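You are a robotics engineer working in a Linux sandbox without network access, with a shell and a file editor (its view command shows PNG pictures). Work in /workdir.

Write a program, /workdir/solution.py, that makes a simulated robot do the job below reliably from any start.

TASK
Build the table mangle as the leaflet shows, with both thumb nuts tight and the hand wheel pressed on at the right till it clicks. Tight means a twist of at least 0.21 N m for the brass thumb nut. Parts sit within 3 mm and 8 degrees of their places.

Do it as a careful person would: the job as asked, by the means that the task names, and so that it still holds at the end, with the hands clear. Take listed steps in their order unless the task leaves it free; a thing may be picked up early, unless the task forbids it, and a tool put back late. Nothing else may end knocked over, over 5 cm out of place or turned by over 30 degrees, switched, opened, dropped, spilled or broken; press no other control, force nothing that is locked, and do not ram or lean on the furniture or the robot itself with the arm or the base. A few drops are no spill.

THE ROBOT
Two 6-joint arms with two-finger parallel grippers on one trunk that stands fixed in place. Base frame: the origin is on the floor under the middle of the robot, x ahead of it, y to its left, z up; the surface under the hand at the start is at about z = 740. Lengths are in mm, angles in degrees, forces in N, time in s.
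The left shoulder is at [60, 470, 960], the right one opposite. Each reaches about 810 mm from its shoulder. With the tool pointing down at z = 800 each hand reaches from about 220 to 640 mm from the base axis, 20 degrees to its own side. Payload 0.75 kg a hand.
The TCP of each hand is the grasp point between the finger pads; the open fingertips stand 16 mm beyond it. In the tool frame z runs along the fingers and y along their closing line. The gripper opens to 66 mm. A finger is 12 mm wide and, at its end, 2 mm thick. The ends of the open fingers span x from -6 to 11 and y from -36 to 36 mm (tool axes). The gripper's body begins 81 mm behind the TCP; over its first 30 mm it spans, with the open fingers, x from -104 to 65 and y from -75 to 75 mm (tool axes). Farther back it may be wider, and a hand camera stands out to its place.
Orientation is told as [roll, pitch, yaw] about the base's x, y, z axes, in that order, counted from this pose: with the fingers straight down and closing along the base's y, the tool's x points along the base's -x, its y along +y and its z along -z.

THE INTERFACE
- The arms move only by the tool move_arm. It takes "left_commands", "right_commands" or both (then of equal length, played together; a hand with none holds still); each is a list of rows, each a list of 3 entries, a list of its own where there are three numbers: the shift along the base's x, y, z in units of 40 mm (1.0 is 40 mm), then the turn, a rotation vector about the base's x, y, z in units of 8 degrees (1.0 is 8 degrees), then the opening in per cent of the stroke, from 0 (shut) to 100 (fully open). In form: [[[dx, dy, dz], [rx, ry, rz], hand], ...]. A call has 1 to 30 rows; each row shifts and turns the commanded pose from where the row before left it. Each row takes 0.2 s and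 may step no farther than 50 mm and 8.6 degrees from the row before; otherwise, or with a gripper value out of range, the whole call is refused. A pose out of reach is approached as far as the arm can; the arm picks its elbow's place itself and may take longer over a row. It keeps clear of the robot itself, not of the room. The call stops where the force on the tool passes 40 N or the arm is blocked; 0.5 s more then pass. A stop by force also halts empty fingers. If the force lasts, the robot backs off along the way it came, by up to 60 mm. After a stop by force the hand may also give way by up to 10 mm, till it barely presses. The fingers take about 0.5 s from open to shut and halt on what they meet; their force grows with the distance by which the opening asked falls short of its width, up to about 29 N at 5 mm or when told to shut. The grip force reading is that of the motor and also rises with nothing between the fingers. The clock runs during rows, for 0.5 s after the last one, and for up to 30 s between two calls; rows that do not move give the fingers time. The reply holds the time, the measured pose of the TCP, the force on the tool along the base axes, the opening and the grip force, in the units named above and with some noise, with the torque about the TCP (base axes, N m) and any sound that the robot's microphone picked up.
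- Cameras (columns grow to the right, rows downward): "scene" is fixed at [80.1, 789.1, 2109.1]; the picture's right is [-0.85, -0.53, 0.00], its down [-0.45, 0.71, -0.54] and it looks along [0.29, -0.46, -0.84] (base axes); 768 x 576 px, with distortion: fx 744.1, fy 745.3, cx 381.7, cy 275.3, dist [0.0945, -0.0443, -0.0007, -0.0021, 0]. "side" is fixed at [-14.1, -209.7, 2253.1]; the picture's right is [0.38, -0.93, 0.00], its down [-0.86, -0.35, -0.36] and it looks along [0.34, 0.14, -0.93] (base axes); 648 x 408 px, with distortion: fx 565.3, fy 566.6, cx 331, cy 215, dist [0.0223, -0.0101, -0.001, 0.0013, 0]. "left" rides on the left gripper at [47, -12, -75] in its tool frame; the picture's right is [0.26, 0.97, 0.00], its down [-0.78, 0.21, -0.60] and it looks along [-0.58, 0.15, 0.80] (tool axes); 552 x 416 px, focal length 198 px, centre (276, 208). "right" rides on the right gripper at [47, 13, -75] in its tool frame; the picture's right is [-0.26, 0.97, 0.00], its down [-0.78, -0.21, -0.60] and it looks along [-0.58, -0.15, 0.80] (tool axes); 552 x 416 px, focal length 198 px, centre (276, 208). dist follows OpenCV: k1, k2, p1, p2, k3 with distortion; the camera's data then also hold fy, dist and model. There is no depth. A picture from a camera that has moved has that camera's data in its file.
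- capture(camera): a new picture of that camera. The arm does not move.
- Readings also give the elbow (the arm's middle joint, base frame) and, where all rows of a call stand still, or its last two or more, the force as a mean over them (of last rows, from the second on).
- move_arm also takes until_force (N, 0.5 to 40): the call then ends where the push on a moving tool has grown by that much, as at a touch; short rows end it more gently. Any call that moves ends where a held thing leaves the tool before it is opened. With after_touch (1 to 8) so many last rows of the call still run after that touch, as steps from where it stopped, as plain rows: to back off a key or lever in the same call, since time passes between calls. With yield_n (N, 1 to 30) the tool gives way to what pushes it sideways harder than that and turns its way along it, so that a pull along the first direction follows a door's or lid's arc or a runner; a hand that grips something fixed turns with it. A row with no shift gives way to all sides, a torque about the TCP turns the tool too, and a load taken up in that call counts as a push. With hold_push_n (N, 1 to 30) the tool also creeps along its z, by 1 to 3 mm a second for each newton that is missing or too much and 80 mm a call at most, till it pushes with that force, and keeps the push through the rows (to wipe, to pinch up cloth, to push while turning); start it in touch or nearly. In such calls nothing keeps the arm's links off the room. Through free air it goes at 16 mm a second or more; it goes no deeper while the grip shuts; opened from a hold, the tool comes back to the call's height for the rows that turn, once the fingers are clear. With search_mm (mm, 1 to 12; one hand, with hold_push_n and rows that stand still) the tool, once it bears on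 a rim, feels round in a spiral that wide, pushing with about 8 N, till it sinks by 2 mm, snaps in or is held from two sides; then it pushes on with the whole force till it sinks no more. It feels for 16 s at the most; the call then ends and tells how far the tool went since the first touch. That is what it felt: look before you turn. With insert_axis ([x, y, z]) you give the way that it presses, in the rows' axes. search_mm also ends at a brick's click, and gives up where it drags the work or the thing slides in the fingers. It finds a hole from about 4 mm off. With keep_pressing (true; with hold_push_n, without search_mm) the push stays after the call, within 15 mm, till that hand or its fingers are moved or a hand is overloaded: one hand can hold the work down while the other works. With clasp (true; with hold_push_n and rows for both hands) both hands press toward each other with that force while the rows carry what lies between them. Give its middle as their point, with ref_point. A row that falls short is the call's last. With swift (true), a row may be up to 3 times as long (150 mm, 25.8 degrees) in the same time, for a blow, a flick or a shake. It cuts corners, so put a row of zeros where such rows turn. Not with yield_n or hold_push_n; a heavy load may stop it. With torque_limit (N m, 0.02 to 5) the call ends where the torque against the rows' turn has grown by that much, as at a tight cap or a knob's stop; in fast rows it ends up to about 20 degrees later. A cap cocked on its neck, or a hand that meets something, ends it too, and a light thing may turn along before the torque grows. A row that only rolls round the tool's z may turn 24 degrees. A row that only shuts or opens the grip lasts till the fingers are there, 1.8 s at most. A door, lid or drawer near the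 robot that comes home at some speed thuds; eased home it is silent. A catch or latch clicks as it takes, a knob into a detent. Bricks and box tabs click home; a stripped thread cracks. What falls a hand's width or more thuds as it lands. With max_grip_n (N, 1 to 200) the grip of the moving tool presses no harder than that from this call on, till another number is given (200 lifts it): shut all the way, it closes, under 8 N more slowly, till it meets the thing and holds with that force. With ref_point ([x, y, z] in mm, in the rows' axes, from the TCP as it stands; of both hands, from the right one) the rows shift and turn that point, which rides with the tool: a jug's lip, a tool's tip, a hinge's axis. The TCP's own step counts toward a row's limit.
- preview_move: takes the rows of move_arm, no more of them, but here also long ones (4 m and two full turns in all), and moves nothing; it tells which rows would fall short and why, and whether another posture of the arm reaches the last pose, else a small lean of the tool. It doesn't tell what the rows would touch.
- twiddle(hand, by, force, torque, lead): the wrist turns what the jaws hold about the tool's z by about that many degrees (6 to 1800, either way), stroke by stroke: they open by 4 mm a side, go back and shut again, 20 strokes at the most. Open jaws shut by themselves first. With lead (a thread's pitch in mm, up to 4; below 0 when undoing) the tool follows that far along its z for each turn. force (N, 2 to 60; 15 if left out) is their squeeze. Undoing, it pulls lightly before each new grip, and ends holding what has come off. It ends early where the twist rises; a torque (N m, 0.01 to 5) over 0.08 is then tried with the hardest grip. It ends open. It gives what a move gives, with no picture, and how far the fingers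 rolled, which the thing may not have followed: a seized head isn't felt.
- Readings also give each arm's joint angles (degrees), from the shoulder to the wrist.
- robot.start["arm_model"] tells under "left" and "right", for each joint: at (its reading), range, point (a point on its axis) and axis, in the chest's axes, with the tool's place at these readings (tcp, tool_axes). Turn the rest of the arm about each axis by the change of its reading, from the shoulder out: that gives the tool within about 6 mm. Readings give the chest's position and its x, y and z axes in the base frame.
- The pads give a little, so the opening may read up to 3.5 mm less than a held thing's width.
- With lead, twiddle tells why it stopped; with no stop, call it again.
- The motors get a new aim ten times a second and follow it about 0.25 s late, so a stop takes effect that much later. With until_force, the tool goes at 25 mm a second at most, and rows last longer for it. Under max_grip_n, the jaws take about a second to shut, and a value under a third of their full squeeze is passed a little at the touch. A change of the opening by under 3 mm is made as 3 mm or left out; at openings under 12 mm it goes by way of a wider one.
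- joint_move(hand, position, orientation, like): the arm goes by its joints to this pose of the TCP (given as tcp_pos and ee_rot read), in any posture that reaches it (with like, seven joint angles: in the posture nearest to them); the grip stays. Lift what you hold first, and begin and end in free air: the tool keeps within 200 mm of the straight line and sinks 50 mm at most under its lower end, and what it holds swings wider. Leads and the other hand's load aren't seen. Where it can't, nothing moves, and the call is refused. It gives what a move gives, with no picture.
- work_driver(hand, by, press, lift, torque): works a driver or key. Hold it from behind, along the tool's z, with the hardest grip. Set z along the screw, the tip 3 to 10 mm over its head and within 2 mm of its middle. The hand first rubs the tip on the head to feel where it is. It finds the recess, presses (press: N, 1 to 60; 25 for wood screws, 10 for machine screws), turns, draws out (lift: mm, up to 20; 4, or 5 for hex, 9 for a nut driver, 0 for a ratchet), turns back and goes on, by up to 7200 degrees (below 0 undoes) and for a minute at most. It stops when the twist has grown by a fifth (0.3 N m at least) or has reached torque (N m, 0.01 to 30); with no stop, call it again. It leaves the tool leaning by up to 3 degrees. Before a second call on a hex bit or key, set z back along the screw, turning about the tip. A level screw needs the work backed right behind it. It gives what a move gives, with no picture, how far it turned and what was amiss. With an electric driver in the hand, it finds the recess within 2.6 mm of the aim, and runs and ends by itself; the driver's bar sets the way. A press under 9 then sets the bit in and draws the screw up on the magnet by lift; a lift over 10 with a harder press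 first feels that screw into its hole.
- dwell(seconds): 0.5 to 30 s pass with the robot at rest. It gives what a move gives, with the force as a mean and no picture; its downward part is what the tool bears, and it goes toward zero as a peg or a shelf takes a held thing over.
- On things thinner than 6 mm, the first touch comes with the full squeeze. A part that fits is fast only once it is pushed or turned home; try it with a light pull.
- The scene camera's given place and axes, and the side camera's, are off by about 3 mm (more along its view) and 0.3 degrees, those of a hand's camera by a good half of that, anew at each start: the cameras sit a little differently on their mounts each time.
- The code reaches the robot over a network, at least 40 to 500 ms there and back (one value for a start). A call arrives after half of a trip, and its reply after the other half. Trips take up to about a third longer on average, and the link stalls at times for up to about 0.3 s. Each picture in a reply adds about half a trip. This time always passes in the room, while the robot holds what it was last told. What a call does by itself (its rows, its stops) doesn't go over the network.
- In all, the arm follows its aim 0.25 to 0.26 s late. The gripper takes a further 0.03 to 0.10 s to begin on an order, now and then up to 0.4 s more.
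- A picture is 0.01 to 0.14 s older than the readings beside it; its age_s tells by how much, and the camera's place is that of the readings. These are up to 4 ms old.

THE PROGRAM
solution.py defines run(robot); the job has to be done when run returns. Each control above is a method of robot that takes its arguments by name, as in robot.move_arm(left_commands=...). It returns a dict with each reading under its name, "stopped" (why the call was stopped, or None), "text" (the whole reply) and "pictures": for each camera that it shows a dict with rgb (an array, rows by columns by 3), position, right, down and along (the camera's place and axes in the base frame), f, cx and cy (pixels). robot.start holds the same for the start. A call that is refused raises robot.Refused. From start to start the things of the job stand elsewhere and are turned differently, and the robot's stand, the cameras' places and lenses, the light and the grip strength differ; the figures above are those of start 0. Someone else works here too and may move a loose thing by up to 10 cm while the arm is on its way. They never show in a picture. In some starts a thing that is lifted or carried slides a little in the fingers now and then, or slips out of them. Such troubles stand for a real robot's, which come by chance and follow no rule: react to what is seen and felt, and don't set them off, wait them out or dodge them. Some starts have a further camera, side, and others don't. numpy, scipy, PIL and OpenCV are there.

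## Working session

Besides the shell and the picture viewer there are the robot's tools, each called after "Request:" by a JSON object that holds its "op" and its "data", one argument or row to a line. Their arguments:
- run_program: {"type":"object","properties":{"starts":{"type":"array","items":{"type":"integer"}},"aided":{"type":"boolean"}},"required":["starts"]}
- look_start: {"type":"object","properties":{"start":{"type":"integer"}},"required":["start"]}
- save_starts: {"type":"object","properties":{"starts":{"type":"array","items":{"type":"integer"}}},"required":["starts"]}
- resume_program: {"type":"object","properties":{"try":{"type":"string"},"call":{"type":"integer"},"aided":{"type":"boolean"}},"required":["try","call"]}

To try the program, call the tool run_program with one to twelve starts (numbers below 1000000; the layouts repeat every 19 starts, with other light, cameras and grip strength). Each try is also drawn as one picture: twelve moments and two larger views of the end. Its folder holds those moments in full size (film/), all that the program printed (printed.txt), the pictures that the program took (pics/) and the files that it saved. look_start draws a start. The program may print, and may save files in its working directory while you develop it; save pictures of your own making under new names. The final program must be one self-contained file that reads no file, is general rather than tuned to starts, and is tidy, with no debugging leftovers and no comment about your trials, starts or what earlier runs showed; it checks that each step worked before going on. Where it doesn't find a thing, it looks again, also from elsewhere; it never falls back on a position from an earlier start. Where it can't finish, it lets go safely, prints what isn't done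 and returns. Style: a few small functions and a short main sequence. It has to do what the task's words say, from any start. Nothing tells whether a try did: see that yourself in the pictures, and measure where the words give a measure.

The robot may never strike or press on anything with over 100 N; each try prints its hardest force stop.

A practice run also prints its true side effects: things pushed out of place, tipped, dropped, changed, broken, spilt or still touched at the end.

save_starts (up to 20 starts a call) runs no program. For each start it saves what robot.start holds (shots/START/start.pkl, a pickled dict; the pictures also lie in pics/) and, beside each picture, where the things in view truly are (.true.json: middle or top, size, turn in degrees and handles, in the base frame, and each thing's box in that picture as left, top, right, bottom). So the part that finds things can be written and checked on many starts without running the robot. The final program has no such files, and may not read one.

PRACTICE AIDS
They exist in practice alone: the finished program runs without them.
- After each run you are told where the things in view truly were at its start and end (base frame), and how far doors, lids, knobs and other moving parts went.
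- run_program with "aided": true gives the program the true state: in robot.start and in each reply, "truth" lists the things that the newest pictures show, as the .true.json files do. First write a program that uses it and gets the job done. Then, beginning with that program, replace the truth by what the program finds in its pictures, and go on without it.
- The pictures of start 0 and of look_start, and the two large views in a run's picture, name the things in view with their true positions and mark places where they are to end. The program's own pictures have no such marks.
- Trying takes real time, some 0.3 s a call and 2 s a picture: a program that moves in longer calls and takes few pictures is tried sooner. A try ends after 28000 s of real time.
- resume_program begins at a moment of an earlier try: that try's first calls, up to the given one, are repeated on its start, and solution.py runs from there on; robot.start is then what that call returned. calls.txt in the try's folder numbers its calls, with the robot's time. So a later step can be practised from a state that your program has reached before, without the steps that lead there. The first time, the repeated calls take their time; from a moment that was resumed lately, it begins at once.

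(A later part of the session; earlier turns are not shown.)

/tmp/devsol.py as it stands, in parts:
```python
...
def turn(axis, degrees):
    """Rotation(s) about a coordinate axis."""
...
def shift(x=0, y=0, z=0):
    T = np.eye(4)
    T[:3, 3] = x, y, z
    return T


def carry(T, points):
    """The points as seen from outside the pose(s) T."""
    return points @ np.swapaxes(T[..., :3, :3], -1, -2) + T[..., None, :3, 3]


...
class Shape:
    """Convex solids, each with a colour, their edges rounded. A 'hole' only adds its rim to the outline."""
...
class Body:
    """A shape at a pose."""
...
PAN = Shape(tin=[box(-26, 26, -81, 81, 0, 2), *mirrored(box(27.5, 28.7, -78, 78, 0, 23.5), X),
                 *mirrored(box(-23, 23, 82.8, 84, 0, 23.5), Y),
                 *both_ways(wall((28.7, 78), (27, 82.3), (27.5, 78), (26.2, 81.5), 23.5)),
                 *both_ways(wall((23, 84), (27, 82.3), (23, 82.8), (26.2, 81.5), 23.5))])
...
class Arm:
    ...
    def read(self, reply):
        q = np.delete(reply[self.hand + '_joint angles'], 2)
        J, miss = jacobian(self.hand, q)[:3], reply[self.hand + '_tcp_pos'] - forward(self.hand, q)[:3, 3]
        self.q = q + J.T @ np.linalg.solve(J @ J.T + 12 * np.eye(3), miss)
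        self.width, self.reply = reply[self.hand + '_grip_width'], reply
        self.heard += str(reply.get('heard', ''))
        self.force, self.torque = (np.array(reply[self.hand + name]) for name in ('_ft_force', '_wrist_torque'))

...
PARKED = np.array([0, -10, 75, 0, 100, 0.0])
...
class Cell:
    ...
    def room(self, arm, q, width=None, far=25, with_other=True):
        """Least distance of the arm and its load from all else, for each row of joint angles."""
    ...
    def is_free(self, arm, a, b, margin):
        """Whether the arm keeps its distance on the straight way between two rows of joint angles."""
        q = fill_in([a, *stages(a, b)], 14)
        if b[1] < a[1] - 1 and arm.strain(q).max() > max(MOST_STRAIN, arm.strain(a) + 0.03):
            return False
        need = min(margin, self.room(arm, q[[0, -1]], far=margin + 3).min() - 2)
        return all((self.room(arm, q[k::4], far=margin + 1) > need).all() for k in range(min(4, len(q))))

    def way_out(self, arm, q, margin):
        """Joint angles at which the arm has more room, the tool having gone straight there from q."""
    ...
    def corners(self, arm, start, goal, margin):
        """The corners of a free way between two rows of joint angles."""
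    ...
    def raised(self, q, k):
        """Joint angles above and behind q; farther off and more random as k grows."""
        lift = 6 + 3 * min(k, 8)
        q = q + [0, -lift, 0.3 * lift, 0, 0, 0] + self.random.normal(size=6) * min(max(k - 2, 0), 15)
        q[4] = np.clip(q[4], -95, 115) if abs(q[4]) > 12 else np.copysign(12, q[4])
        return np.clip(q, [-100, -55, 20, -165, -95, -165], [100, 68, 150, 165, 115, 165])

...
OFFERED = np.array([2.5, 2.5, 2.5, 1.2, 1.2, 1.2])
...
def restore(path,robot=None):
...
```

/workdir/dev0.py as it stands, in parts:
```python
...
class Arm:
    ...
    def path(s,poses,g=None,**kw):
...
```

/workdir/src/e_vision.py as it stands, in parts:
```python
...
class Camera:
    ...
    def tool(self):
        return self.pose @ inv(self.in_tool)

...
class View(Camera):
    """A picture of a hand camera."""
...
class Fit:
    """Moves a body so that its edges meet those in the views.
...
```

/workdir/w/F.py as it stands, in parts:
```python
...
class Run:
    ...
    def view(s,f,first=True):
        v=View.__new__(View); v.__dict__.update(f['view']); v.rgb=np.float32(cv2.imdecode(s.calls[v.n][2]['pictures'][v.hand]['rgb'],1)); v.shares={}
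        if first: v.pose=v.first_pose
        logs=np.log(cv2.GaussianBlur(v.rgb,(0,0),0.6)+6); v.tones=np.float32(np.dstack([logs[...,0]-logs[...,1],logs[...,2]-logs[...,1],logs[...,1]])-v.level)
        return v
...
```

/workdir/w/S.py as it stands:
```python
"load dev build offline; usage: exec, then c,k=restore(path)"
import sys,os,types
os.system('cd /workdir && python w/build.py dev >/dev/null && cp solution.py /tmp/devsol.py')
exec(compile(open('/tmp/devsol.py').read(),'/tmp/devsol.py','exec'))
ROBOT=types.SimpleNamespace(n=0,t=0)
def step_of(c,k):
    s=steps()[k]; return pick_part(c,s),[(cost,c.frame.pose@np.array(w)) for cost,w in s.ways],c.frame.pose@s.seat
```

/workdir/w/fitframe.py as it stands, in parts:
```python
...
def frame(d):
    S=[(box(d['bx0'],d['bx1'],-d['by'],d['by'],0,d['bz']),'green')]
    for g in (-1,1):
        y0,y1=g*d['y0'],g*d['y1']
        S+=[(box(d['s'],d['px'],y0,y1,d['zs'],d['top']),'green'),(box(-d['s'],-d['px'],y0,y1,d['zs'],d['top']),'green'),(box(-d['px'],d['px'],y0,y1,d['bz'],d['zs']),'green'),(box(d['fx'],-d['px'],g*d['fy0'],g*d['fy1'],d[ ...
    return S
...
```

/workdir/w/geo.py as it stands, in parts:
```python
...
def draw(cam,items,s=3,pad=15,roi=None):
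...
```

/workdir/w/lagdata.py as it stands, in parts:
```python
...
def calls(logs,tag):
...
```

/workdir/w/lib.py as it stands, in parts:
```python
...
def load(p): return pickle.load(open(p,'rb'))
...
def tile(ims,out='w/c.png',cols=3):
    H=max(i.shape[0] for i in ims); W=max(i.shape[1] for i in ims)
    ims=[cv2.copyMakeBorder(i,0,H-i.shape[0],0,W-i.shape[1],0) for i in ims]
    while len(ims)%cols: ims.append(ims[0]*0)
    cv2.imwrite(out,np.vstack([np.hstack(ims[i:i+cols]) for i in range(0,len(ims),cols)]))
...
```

View /workdir/runs/055_start83/sheet_0.jpg

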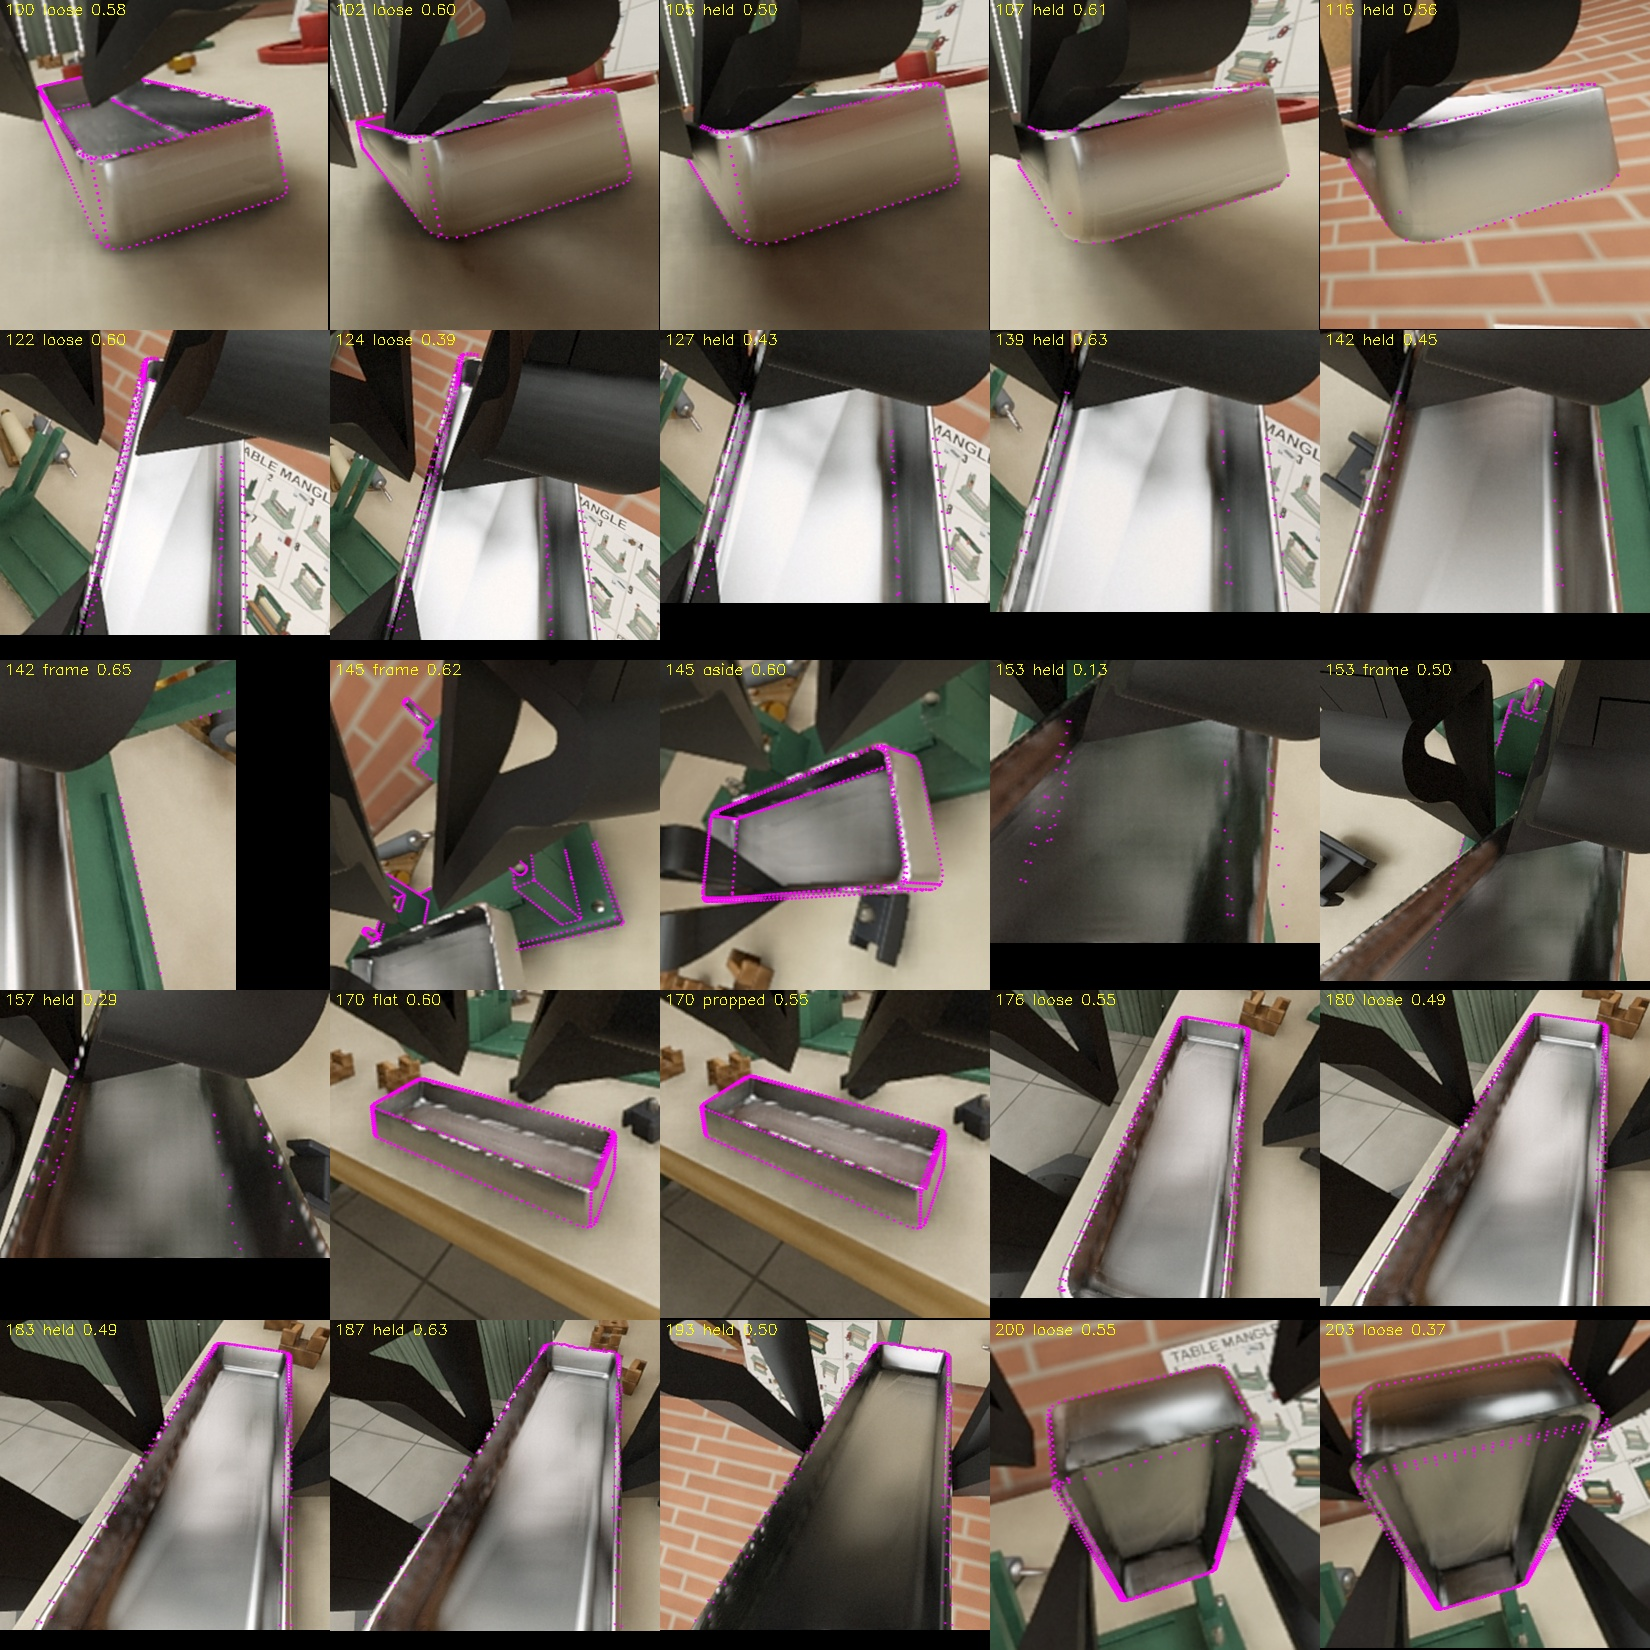

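```bash
cd /workdir && cat > /tmp/t4.py <<'E'
exec(open('/workdir/w/F.py').read())
R=Run('055_start83'); c,k=restore('/workdir/runs/054_start83/snap_0.pkl'); a=c.arms['left']
F={(f['n'],f['kind']):f for f in R.fits}
f=F[(145,'aside')]; a.read([e for e in R.calls[:145-91] if 'left_tcp_pos' in e[2]][-1][2]); it=inv(a.tool())@f['pose']; print('grip',xyz(inv(it)))
for n in range(140,154):
    name,kw,r=R.calls[n-91]
    if 'left_tcp_pos' in r:
        a.read(r); print(n,name,list(kw)[0],len(list(kw.values())[0]),xyz(inv(c.frame.pose)@a.tool()@it),a.q,a.force)
    else: print(n,name)
print(np.array([x[0]+x[1] for x in R.calls[152-91][1]['left_commands']])*[40,40,40,8,8,8])
print([(n,k,xyz(inv(f['frame'])@f['pose'])) for (n,k),f in F.items() if k=='frame' and n<155])
cv2.imwrite('/tmp/a.jpg',np.hstack([cv2.resize(cv2.imdecode(list(R.calls[n-91][2]['pictures'].values())[0]['rgb'],1)[::-1,::-1,::-1],None,fx=1.6,fy=1.6,interpolation=2) for n in (145,153)]))
E
timeout 300 python /tmp/t4.py
```

```text
grip [ -26.7   19.4   23.2 -179.4   -6.2  -90.8]
140 joint_move hand 4 [-116.7    3.1   64.2    0.4  -15.    -0.1] [ 45.   32.9  91.1 -10.1  40.7 134.7] [ 0.2 -0.6 -0.1]
141 move_arm left_commands 1 [-108.7   -1.2   61.2    0.1  -15.2    0.1] [ 44.6  34.5  89.   -9.9  40.9 134.4] [-1.9  1.7 -0.7]
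142 capture
143 joint_move hand 5 [-108.3   -1.1   61.2    0.1  -15.3    0.1] [ 44.6  34.5  88.9  -9.9  40.9 134.3] [-3.2  1.5  0.5]
144 joint_move hand 5 [-108.3   -1.1   61.2    0.1  -15.3    0.1] [ 44.6  34.5  88.9  -9.9  40.9 134.3] [-1.8  2.3  0.1]
145 capture
146 joint_move hand 5 [-108.4   -1.2   61.2    0.1  -15.3    0.1] [ 44.6  34.5  88.9  -9.9  40.9 134.3] [-1.7  1.9  0.3]
147 joint_move hand 5 [-108.4   -1.2   61.2    0.1  -15.3    0.1] [ 44.6  34.5  88.9  -9.9  40.9 134.3] [-3.2  2.   0. ]
148 move_arm left_commands 1 [-107.7    0.5   61.7    0.2  -15.9    0. ] [ 44.6  34.2  89.6 -10.8  40.2 134.9] [ 3.3 -1.7 -0.7]
149 move_arm left_commands 1 [-108.5   -0.1   63.2   -0.   -15.7    0. ] [ 44.6  34.   89.6 -10.3  40.3 134.5] [-0.1  0.3  0.9]
150 move_arm left_commands 1 [-107.1    1.2   64.     0.4  -16.     0. ] [ 44.6  34.   89.5 -10.9  40.6 134.9] [-0.2 -0.2  0.6]
151 move_arm left_commands 1 [-106.2   -0.6   64.8   -0.1  -16.2    0.1] [ 44.6  34.   89.4 -10.8  40.1 134.9] [-0.1  0.   0.4]
152 move_arm left_commands 13 [-21.5  -3.7  32.9   1.9 -15.6  -5. ] [ 38.1  49.4  66.1  -6.7  48.2 120.1] [-12.3   9.3   4.2]
153 capture
[[  5.2   2.7 -13.1   0.9   0.8   0.1]
 [  7.4   0.1  -2.1   0.   -0.   -0. ]
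 [  7.3   0.1  -2.1   0.   -0.   -0. ]
 [  7.4   0.1  -2.    0.   -0.   -0. ]
 [  7.3   0.1  -2.1   0.   -0.   -0. ]
 [  7.4   0.1  -2.1   0.   -0.   -0. ]
 [  7.3   0.1  -2.    0.   -0.   -0. ]
 [  7.3   0.1  -2.1   0.   -0.   -0. ]
 [  7.4   0.1  -2.    0.   -0.   -0. ]
 [  7.3   0.2  -2.1   0.    0.   -0. ]
 [  7.3   0.1  -2.    0.   -0.   -0. ]
 [  7.4   0.1  -2.1   0.   -0.   -0. ]
 [  7.3   0.1  -2.    0.    0.   -0. ]]
[(142, 'frame', array([ 0.4,  0.9,  0.8,  0.1, -0.2,  0.1])), (145, 'frame', array([-0.2, -0.1, -0.2,  0. ,  0.1, -0. ])), (153, 'frame', array([-0.2, -0.1, -0.7, -0. ,  0. ,  0. ]))]
```

View /tmp/a.jpg

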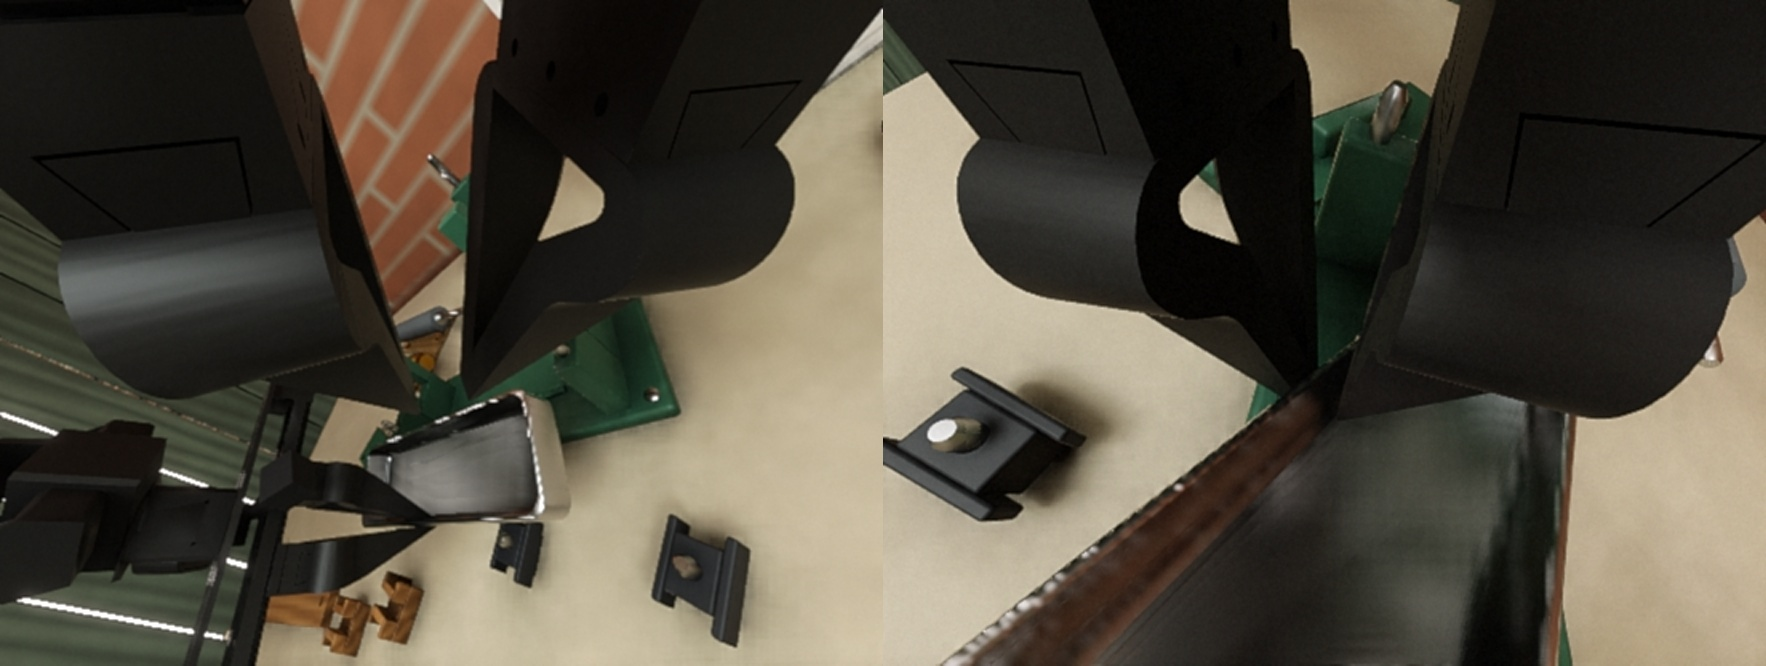

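View /workdir/runs/055_start83/sheet_0b.jpg

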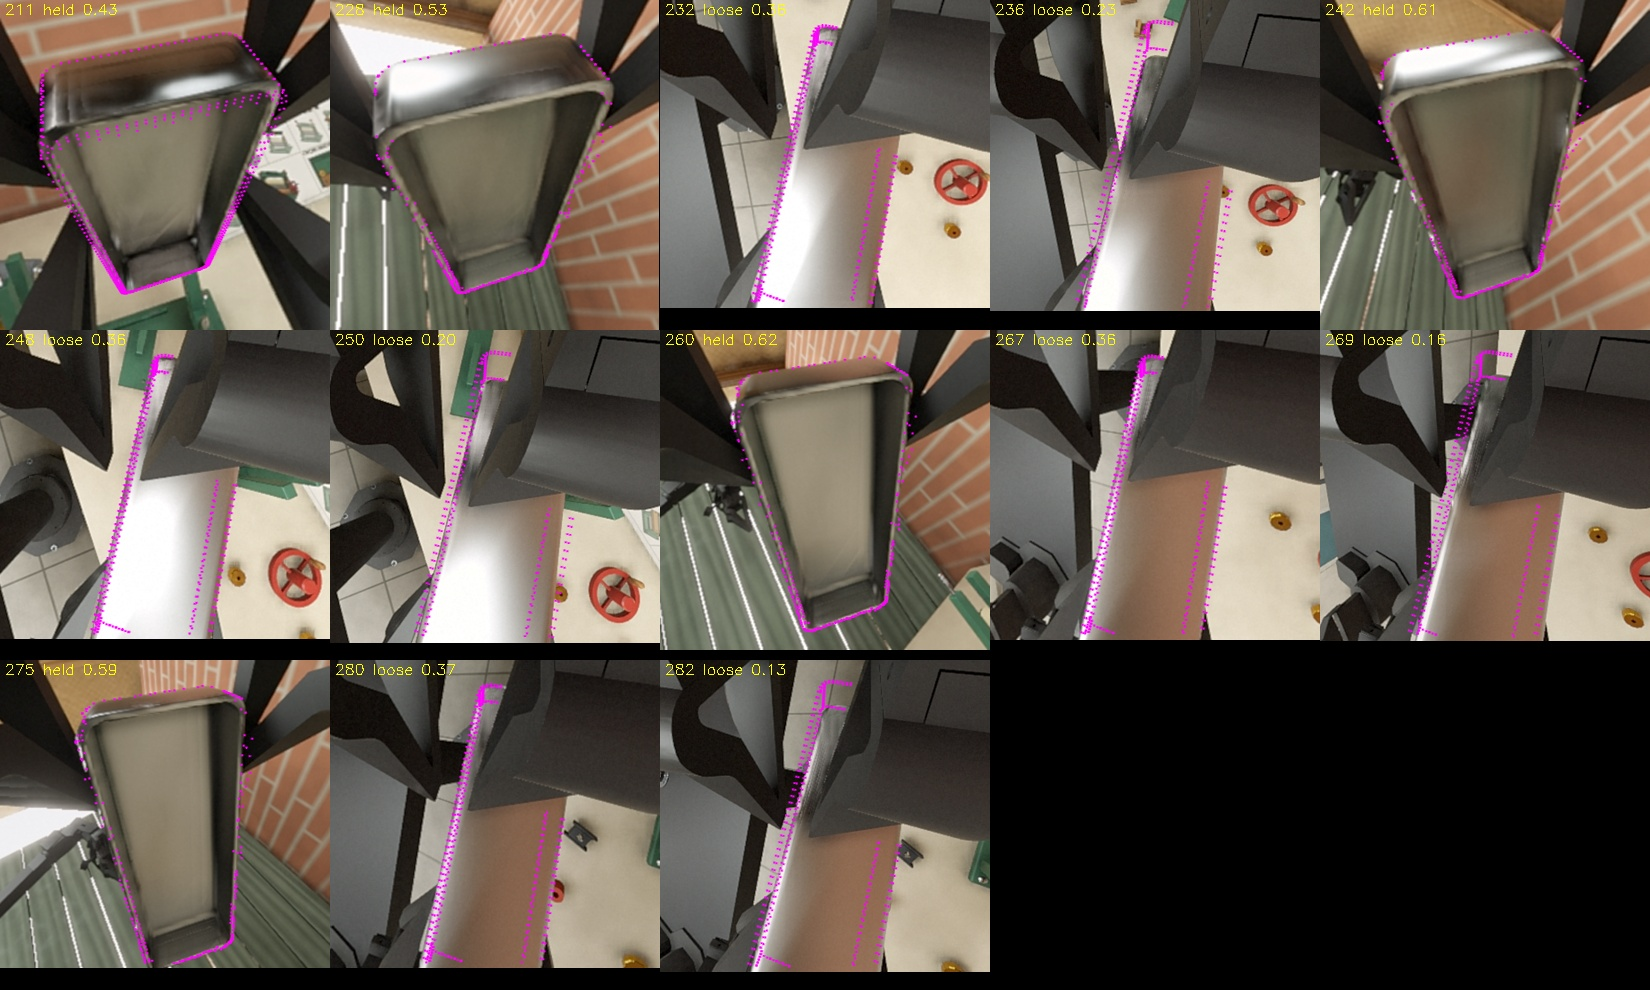

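```bash
cd /workdir && cat src/b_kin.py | sed -n 45,71p; cat > /tmp/t4.py <<'E'
exec(open('/workdir/w/F.py').read())
R=Run('055_start83'); c,k=restore('/workdir/runs/054_start83/snap_0.pkl'); a,b=c.arms.values(); pan=c.parts[4]
F={(f['n'],f['kind']):f for f in R.fits}; f=F[(211,'held')]
for x in (a,b): x.read(R.calls[213-91][2])
b.load=pan; pan.in_tool=inv(f['tool'])@f['pose']
print(a.q,b.q,c.room(a,a.q[None]),c.room(a,PARKED[None],far=60))
for i in range(4):
    s=c.way_out(a,a.q,22); print(s,c.room(a,s[None]),xyz(a.tool(s))[:3]-xyz(a.tool())[:3])
    ok=[[c.room(a,q[None],far=20)[0]>=20 and c.is_free(a,e,q,20) for q in [c.raised(e,k) for k in range(60)]] for e in (s,PARKED)]; print(np.sum(ok,1))
    t=time.time()
    try: print(c.corners(a,s,PARKED,20))
    except NoWay as e: print(e)
    print(time.time()-t)
E
timeout 300 python /tmp/t4.py
```

```text
def stages(a, b):
    """Stops on the way between two rows of joint angles, close enough to leave no doubt of the posture.

    The wrist passes its straight position with the other joints at rest."""
    corners = [a, b]
    if a[4] * b[4] < 0:
        straight, bend = a + (b - a) * a[4] / (a[4] - b[4]), np.eye(6)[4] * 9 * np.sign(a[4])
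        corners = [a, straight + bend, straight - bend, b]
    return [q for u, v in itertools.pairwise(corners)
            for q in np.linspace(u, v, int((abs(v - u) / [45, 30, 45, 55, 55, 100]).max()) + 2)[1:]]


def fill_in(stops, spacing):
    """Rows of joint angles along the stops, such that the hand moves by about spacing mm a row."""
    levers = np.radians([800, 800, 500, 250, 250, 120])
    return np.vstack([stops[0], *[np.linspace(a, b, int(norm((b - a) * levers) / spacing) + 2)[1:]
                                  for a, b in itertools.pairwise(stops)]])


def leeway(q):
    """Degrees left to the nearest joint limit or singular posture; negative if there are none."""
    q = np.moveaxis(q, -1, 0)
    room = [110 - abs(q[0]), 68 - q[1], q[1] + 60, q[2] - 18, 160 - q[2], 168 - abs(q[3]),
            abs(q[4]) - 10, 116 - q[4], q[4] + 98, 168 - abs(q[5])]
    return np.nan_to_num(np.min(room, axis=0), nan=-99)
[  72.9   44.    91.7 -122.6  100.7  -50.9] [ 68.4  39.1  36.  -37.5  85.3  57.2] [17.3] [60.]
[  73.9   44.4   92.3 -121.8  101.8  -50.5] [22.1] [-8.6 -0.2 -5.1]
[ 0 60]
no free way for the left arm
1.9109082221984863
[  73.9   44.4   92.3 -121.8  101.8  -50.5] [22.1] [-8.6 -0.2 -5.1]
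[ 2 60]
no free way for the left arm
2.0154683589935303
[  73.9   44.4   92.3 -121.8  101.8  -50.5] [22.1] [-8.6 -0.2 -5.1]
[ 0 60]
no free way for the left arm
2.0919625759124756
[  73.9   44.4   92.3 -121.8  101.8  -50.5] [22.1] [-8.6 -0.2 -5.1]
[ 0 60]
no free way for the left arm
2.047769546508789
```

```bash
cd /workdir && cat > /tmp/t4.py <<'E'
exec(open('/workdir/w/F.py').read())
R=Run('055_start83'); ims=[]
for f in R.fits:
    if f['kind'] in('held','loose') and 180<f['n']<237:
        v=f['view']; print(f['n'],f['kind'],v['hand'],'eye in part',(inv(f['pose'])@v['pose'])[:3,3],'part z',f['pose'][:3,2],'tool',f['tool'][:3,3],f['tool'][:3,2],f['tool'][:3,0])
        if f['n'] in(187,193,200,232): ims.append(cv2.resize(cv2.imdecode(R.calls[f['n']-91][2]['pictures'][v['hand']]['rgb'],1)[::-1,::-1,::-1],None,fx=1.3,fy=1.3,interpolation=2))
tile(ims,'/tmp/a.jpg',2)
E
timeout 300 python /tmp/t4.py
```

```text
183 held left eye in part [ -9.  -63.2 -63. ] part z [-0. -0. -1.] tool [370.6  74.1 757.2] [ 0.   0.1 -1. ] [ 0.  -1.  -0.1]
187 held left eye in part [ -9.1 -63.4 -62.9] part z [-0. -0. -1.] tool [371.   72.5 787.2] [-0.   0.1 -1. ] [-0.  -1.  -0.1]
193 held left eye in part [ -9.1 -63.7 -62.8] part z [0.8 0.  0.6] tool [ 402.5   31.1 1038.9] [0.9 0.  0.5] [-0.5 -0.   0.9]
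200 loose right eye in part [  -9.3 -172.2  -44.3] part z [0.8 0.  0.6] tool [ 357.    26.5 1113.9] [ 0.7  0.  -0.7] [-0.7 -0.  -0.7]
203 loose right eye in part [ -12.1 -134.7  -32.7] part z [0.8 0.  0.6] tool [ 385.6   30.8 1088.6] [ 0.7  0.  -0.7] [-0.7 -0.  -0.7]
211 held right eye in part [ -12.9 -129.3  -35.7] part z [0.8 0.  0.6] tool [ 385.8   29.1 1084.3] [ 0.7  0.  -0.7] [-0.7  0.  -0.7]
228 held right eye in part [ -13.  -129.3  -35.9] part z [0.  0.2 1. ] tool [ 362.4  -51.3 1065.1] [ 0.4  0.9 -0.1] [ 0.  -0.1 -1. ]
232 loose left eye in part [-19.   28.7 141.9] part z [0.  0.2 1. ] tool [ 367.2   46.1 1083.5] [-0.2 -0.6 -0.7] [-0.3 -0.7  0.7]
236 loose left eye in part [-14.8  13.  111.6] part z [0.  0.2 1. ] tool [ 364.3   25.5 1057.2] [-0.2 -0.7 -0.7] [-0.3 -0.7  0.7]
```

View /tmp/a.jpg

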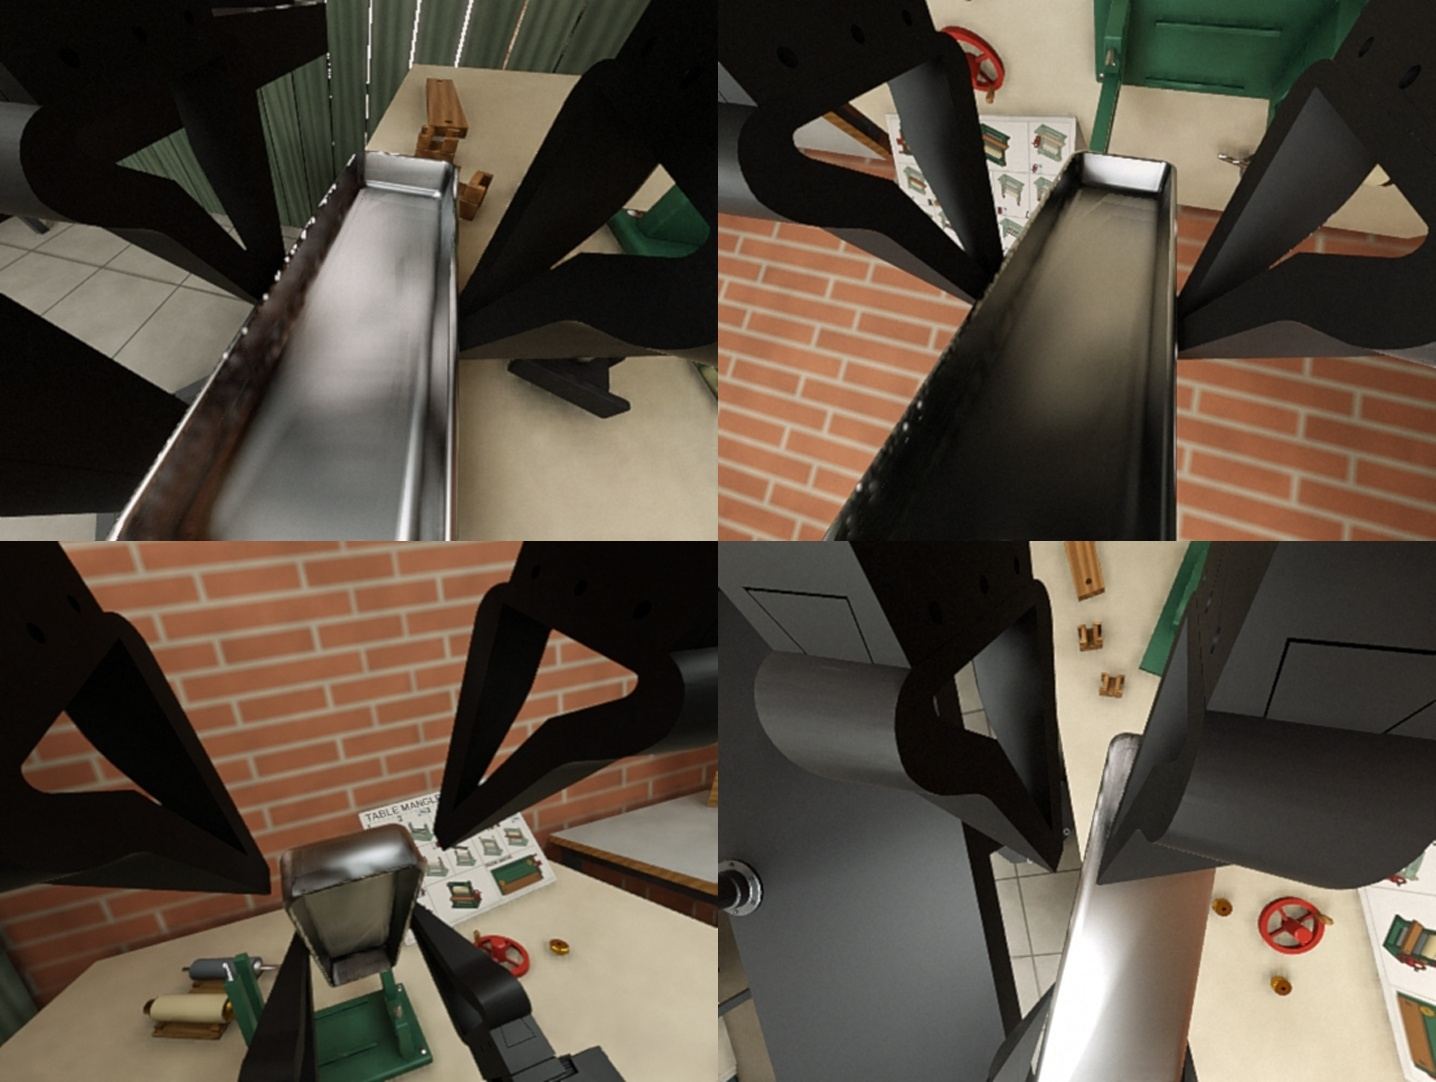

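```bash
cd /workdir && cat > /tmp/t4.py <<'E'
exec(open('/workdir/w/F.py').read())
def mk(W=28.7,L=84,H=23.5,r=6,b=5):
    def ring(inset,z):
        return np.vstack([carry(turn(Z,90*k+np.arange(0,91,30)),np.array([[r-inset,0,z]]))[:,0]+[x*(W-r),y*(L-r),0] for k,(x,y) in enumerate(((1,1),(-1,1),(-1,-1),(1,-1)))])
    sec=np.stack([ring(0,b),ring(0,H),ring(1.2,H),ring(1.2,2)],1)
    return Shape(tin=[np.vstack([ring(min(b,r-.5),0),ring(1.2,2)]),*np.hstack([sec,np.roll(sec,1,0)])])
if not os.path.exists('/tmp/panv.pkl'):
  V=[]
  for run in ['055_start83']+['054_start%d'%n for n in (76,78,79,80,81,84,85,86,87)]:
    R=Run.__new__(Run); R.calls=[e for e in load(f'/workdir/runs/{run}/log_00.pkl') if 'refused' not in e[2]]; R.fits=load(f'/workdir/runs/{run}/fits.pkl')
    if '055' in run: R.calls=[0]*91+R.calls
    for f in R.fits:
        if f['name']=='drip pan' and f['kind'] in('loose','aside') and f['n']<165:
            v=R.view(f,False); V.append((v.__dict__,f['pose']))
  pickle.dump(V,open('/tmp/panv.pkl','wb'))
V=[]
for d,T in load('/tmp/panv.pkl'): v=View.__new__(View); v.__dict__.update(d); V.append((v,T))
print(len(V))
def ev(S,show=False):
    F=[Fit(Body(S,T),[v],[],OFFERED/2,shift(*T[:3,3]),(3,3,2,2)) for v,T in V]
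    if show: tile([draw(v,[f.body],size=380,text='%.2f'%f.score) for (v,_),f in list(zip(V,F))[:36:3]],'/tmp/a.jpg',4)
    return round(np.mean([f.score for f in F]),3),round(np.mean([f.met for f in F]))
print('old',ev(PAN)); print('new',ev(mk(),True))
for kw in [dict(r=4.5),dict(r=7.5),dict(r=9),dict(b=3.5),dict(b=7,r=7.5),dict(H=22.8),dict(H=24.2),dict(W=28.2),dict(W=29.2),dict(L=83.3),dict(L=84.7)]: print(kw,ev(mk(**kw)))
E
timeout 580 python -u /tmp/t4.py; python - <<'E'
import json,glob
L=json.load(open(glob.glob('/workdir/shots/0/pics/*scene.true.json')[0])); L=L if isinstance(L,list) else L['things']; print(L[0])
E
```

```text
{'name': 'drip pan', 'centre': [410.0, -278.0, 752.0], 'size': [168.0, 58.0, 24.0], 'yaw': -63.0, 'tilt': 0, 'foot_top_z': [740.0, 764.0], 'box': [490, 174, 508, 234]}Traceback (most recent call last):
  File "/tmp/t4.py", line 13, in <module>
    if f['name']=='drip pan' and f['kind'] in('loose','aside') and f['n']<165:
       ~^^^^^^^^
KeyError: 'name'
```

View /tmp/a.jpg

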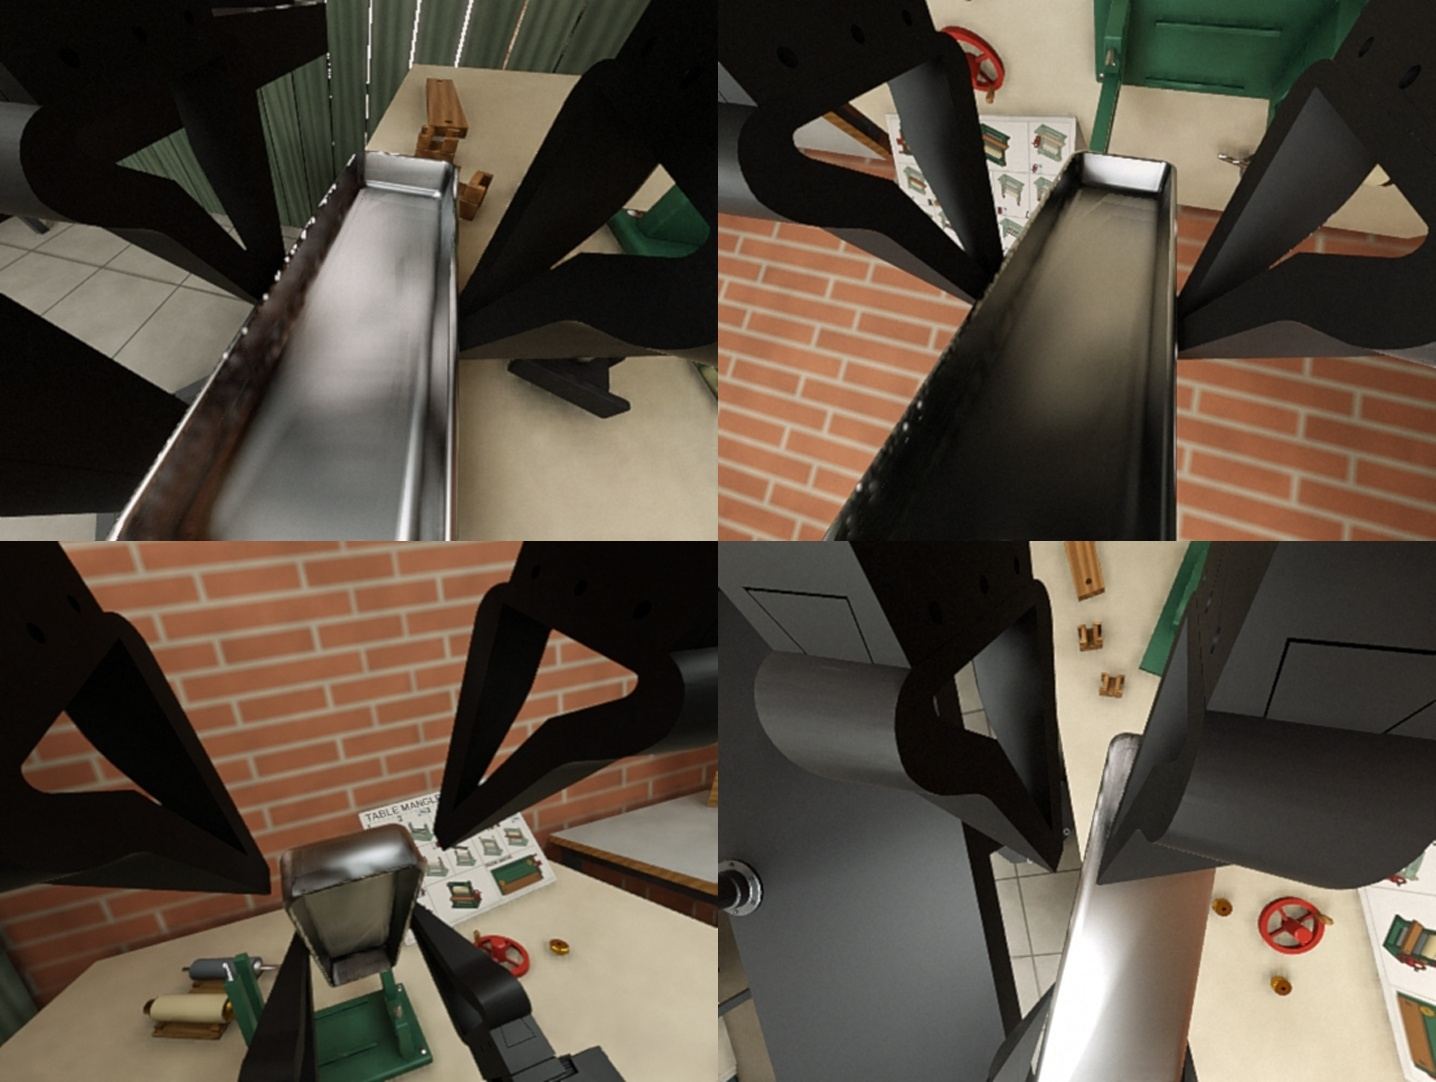

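```bash
cd /workdir && sed -i "s/f\['name'\]=='drip pan'/f.get('name')=='drip pan'/" /tmp/t4.py; timeout 580 python -u /tmp/t4.py
```

```text
41
old (0.531, 190)
new (0.524, 200)
{'r': 4.5} (0.52, 204)
{'r': 7.5} (0.508, 192)
{'r': 9} (0.502, 187)
{'b': 3.5} (0.518, 200)
{'b': 7, 'r': 7.5} (0.504, 193)
{'H': 22.8} (0.515, 195)
{'H': 24.2} (0.523, 198)
{'W': 28.2} (0.516, 196)
{'W': 29.2} (0.527, 201)
{'L': 83.3} (0.515, 195)
{'L': 84.7} (0.528, 201)
```

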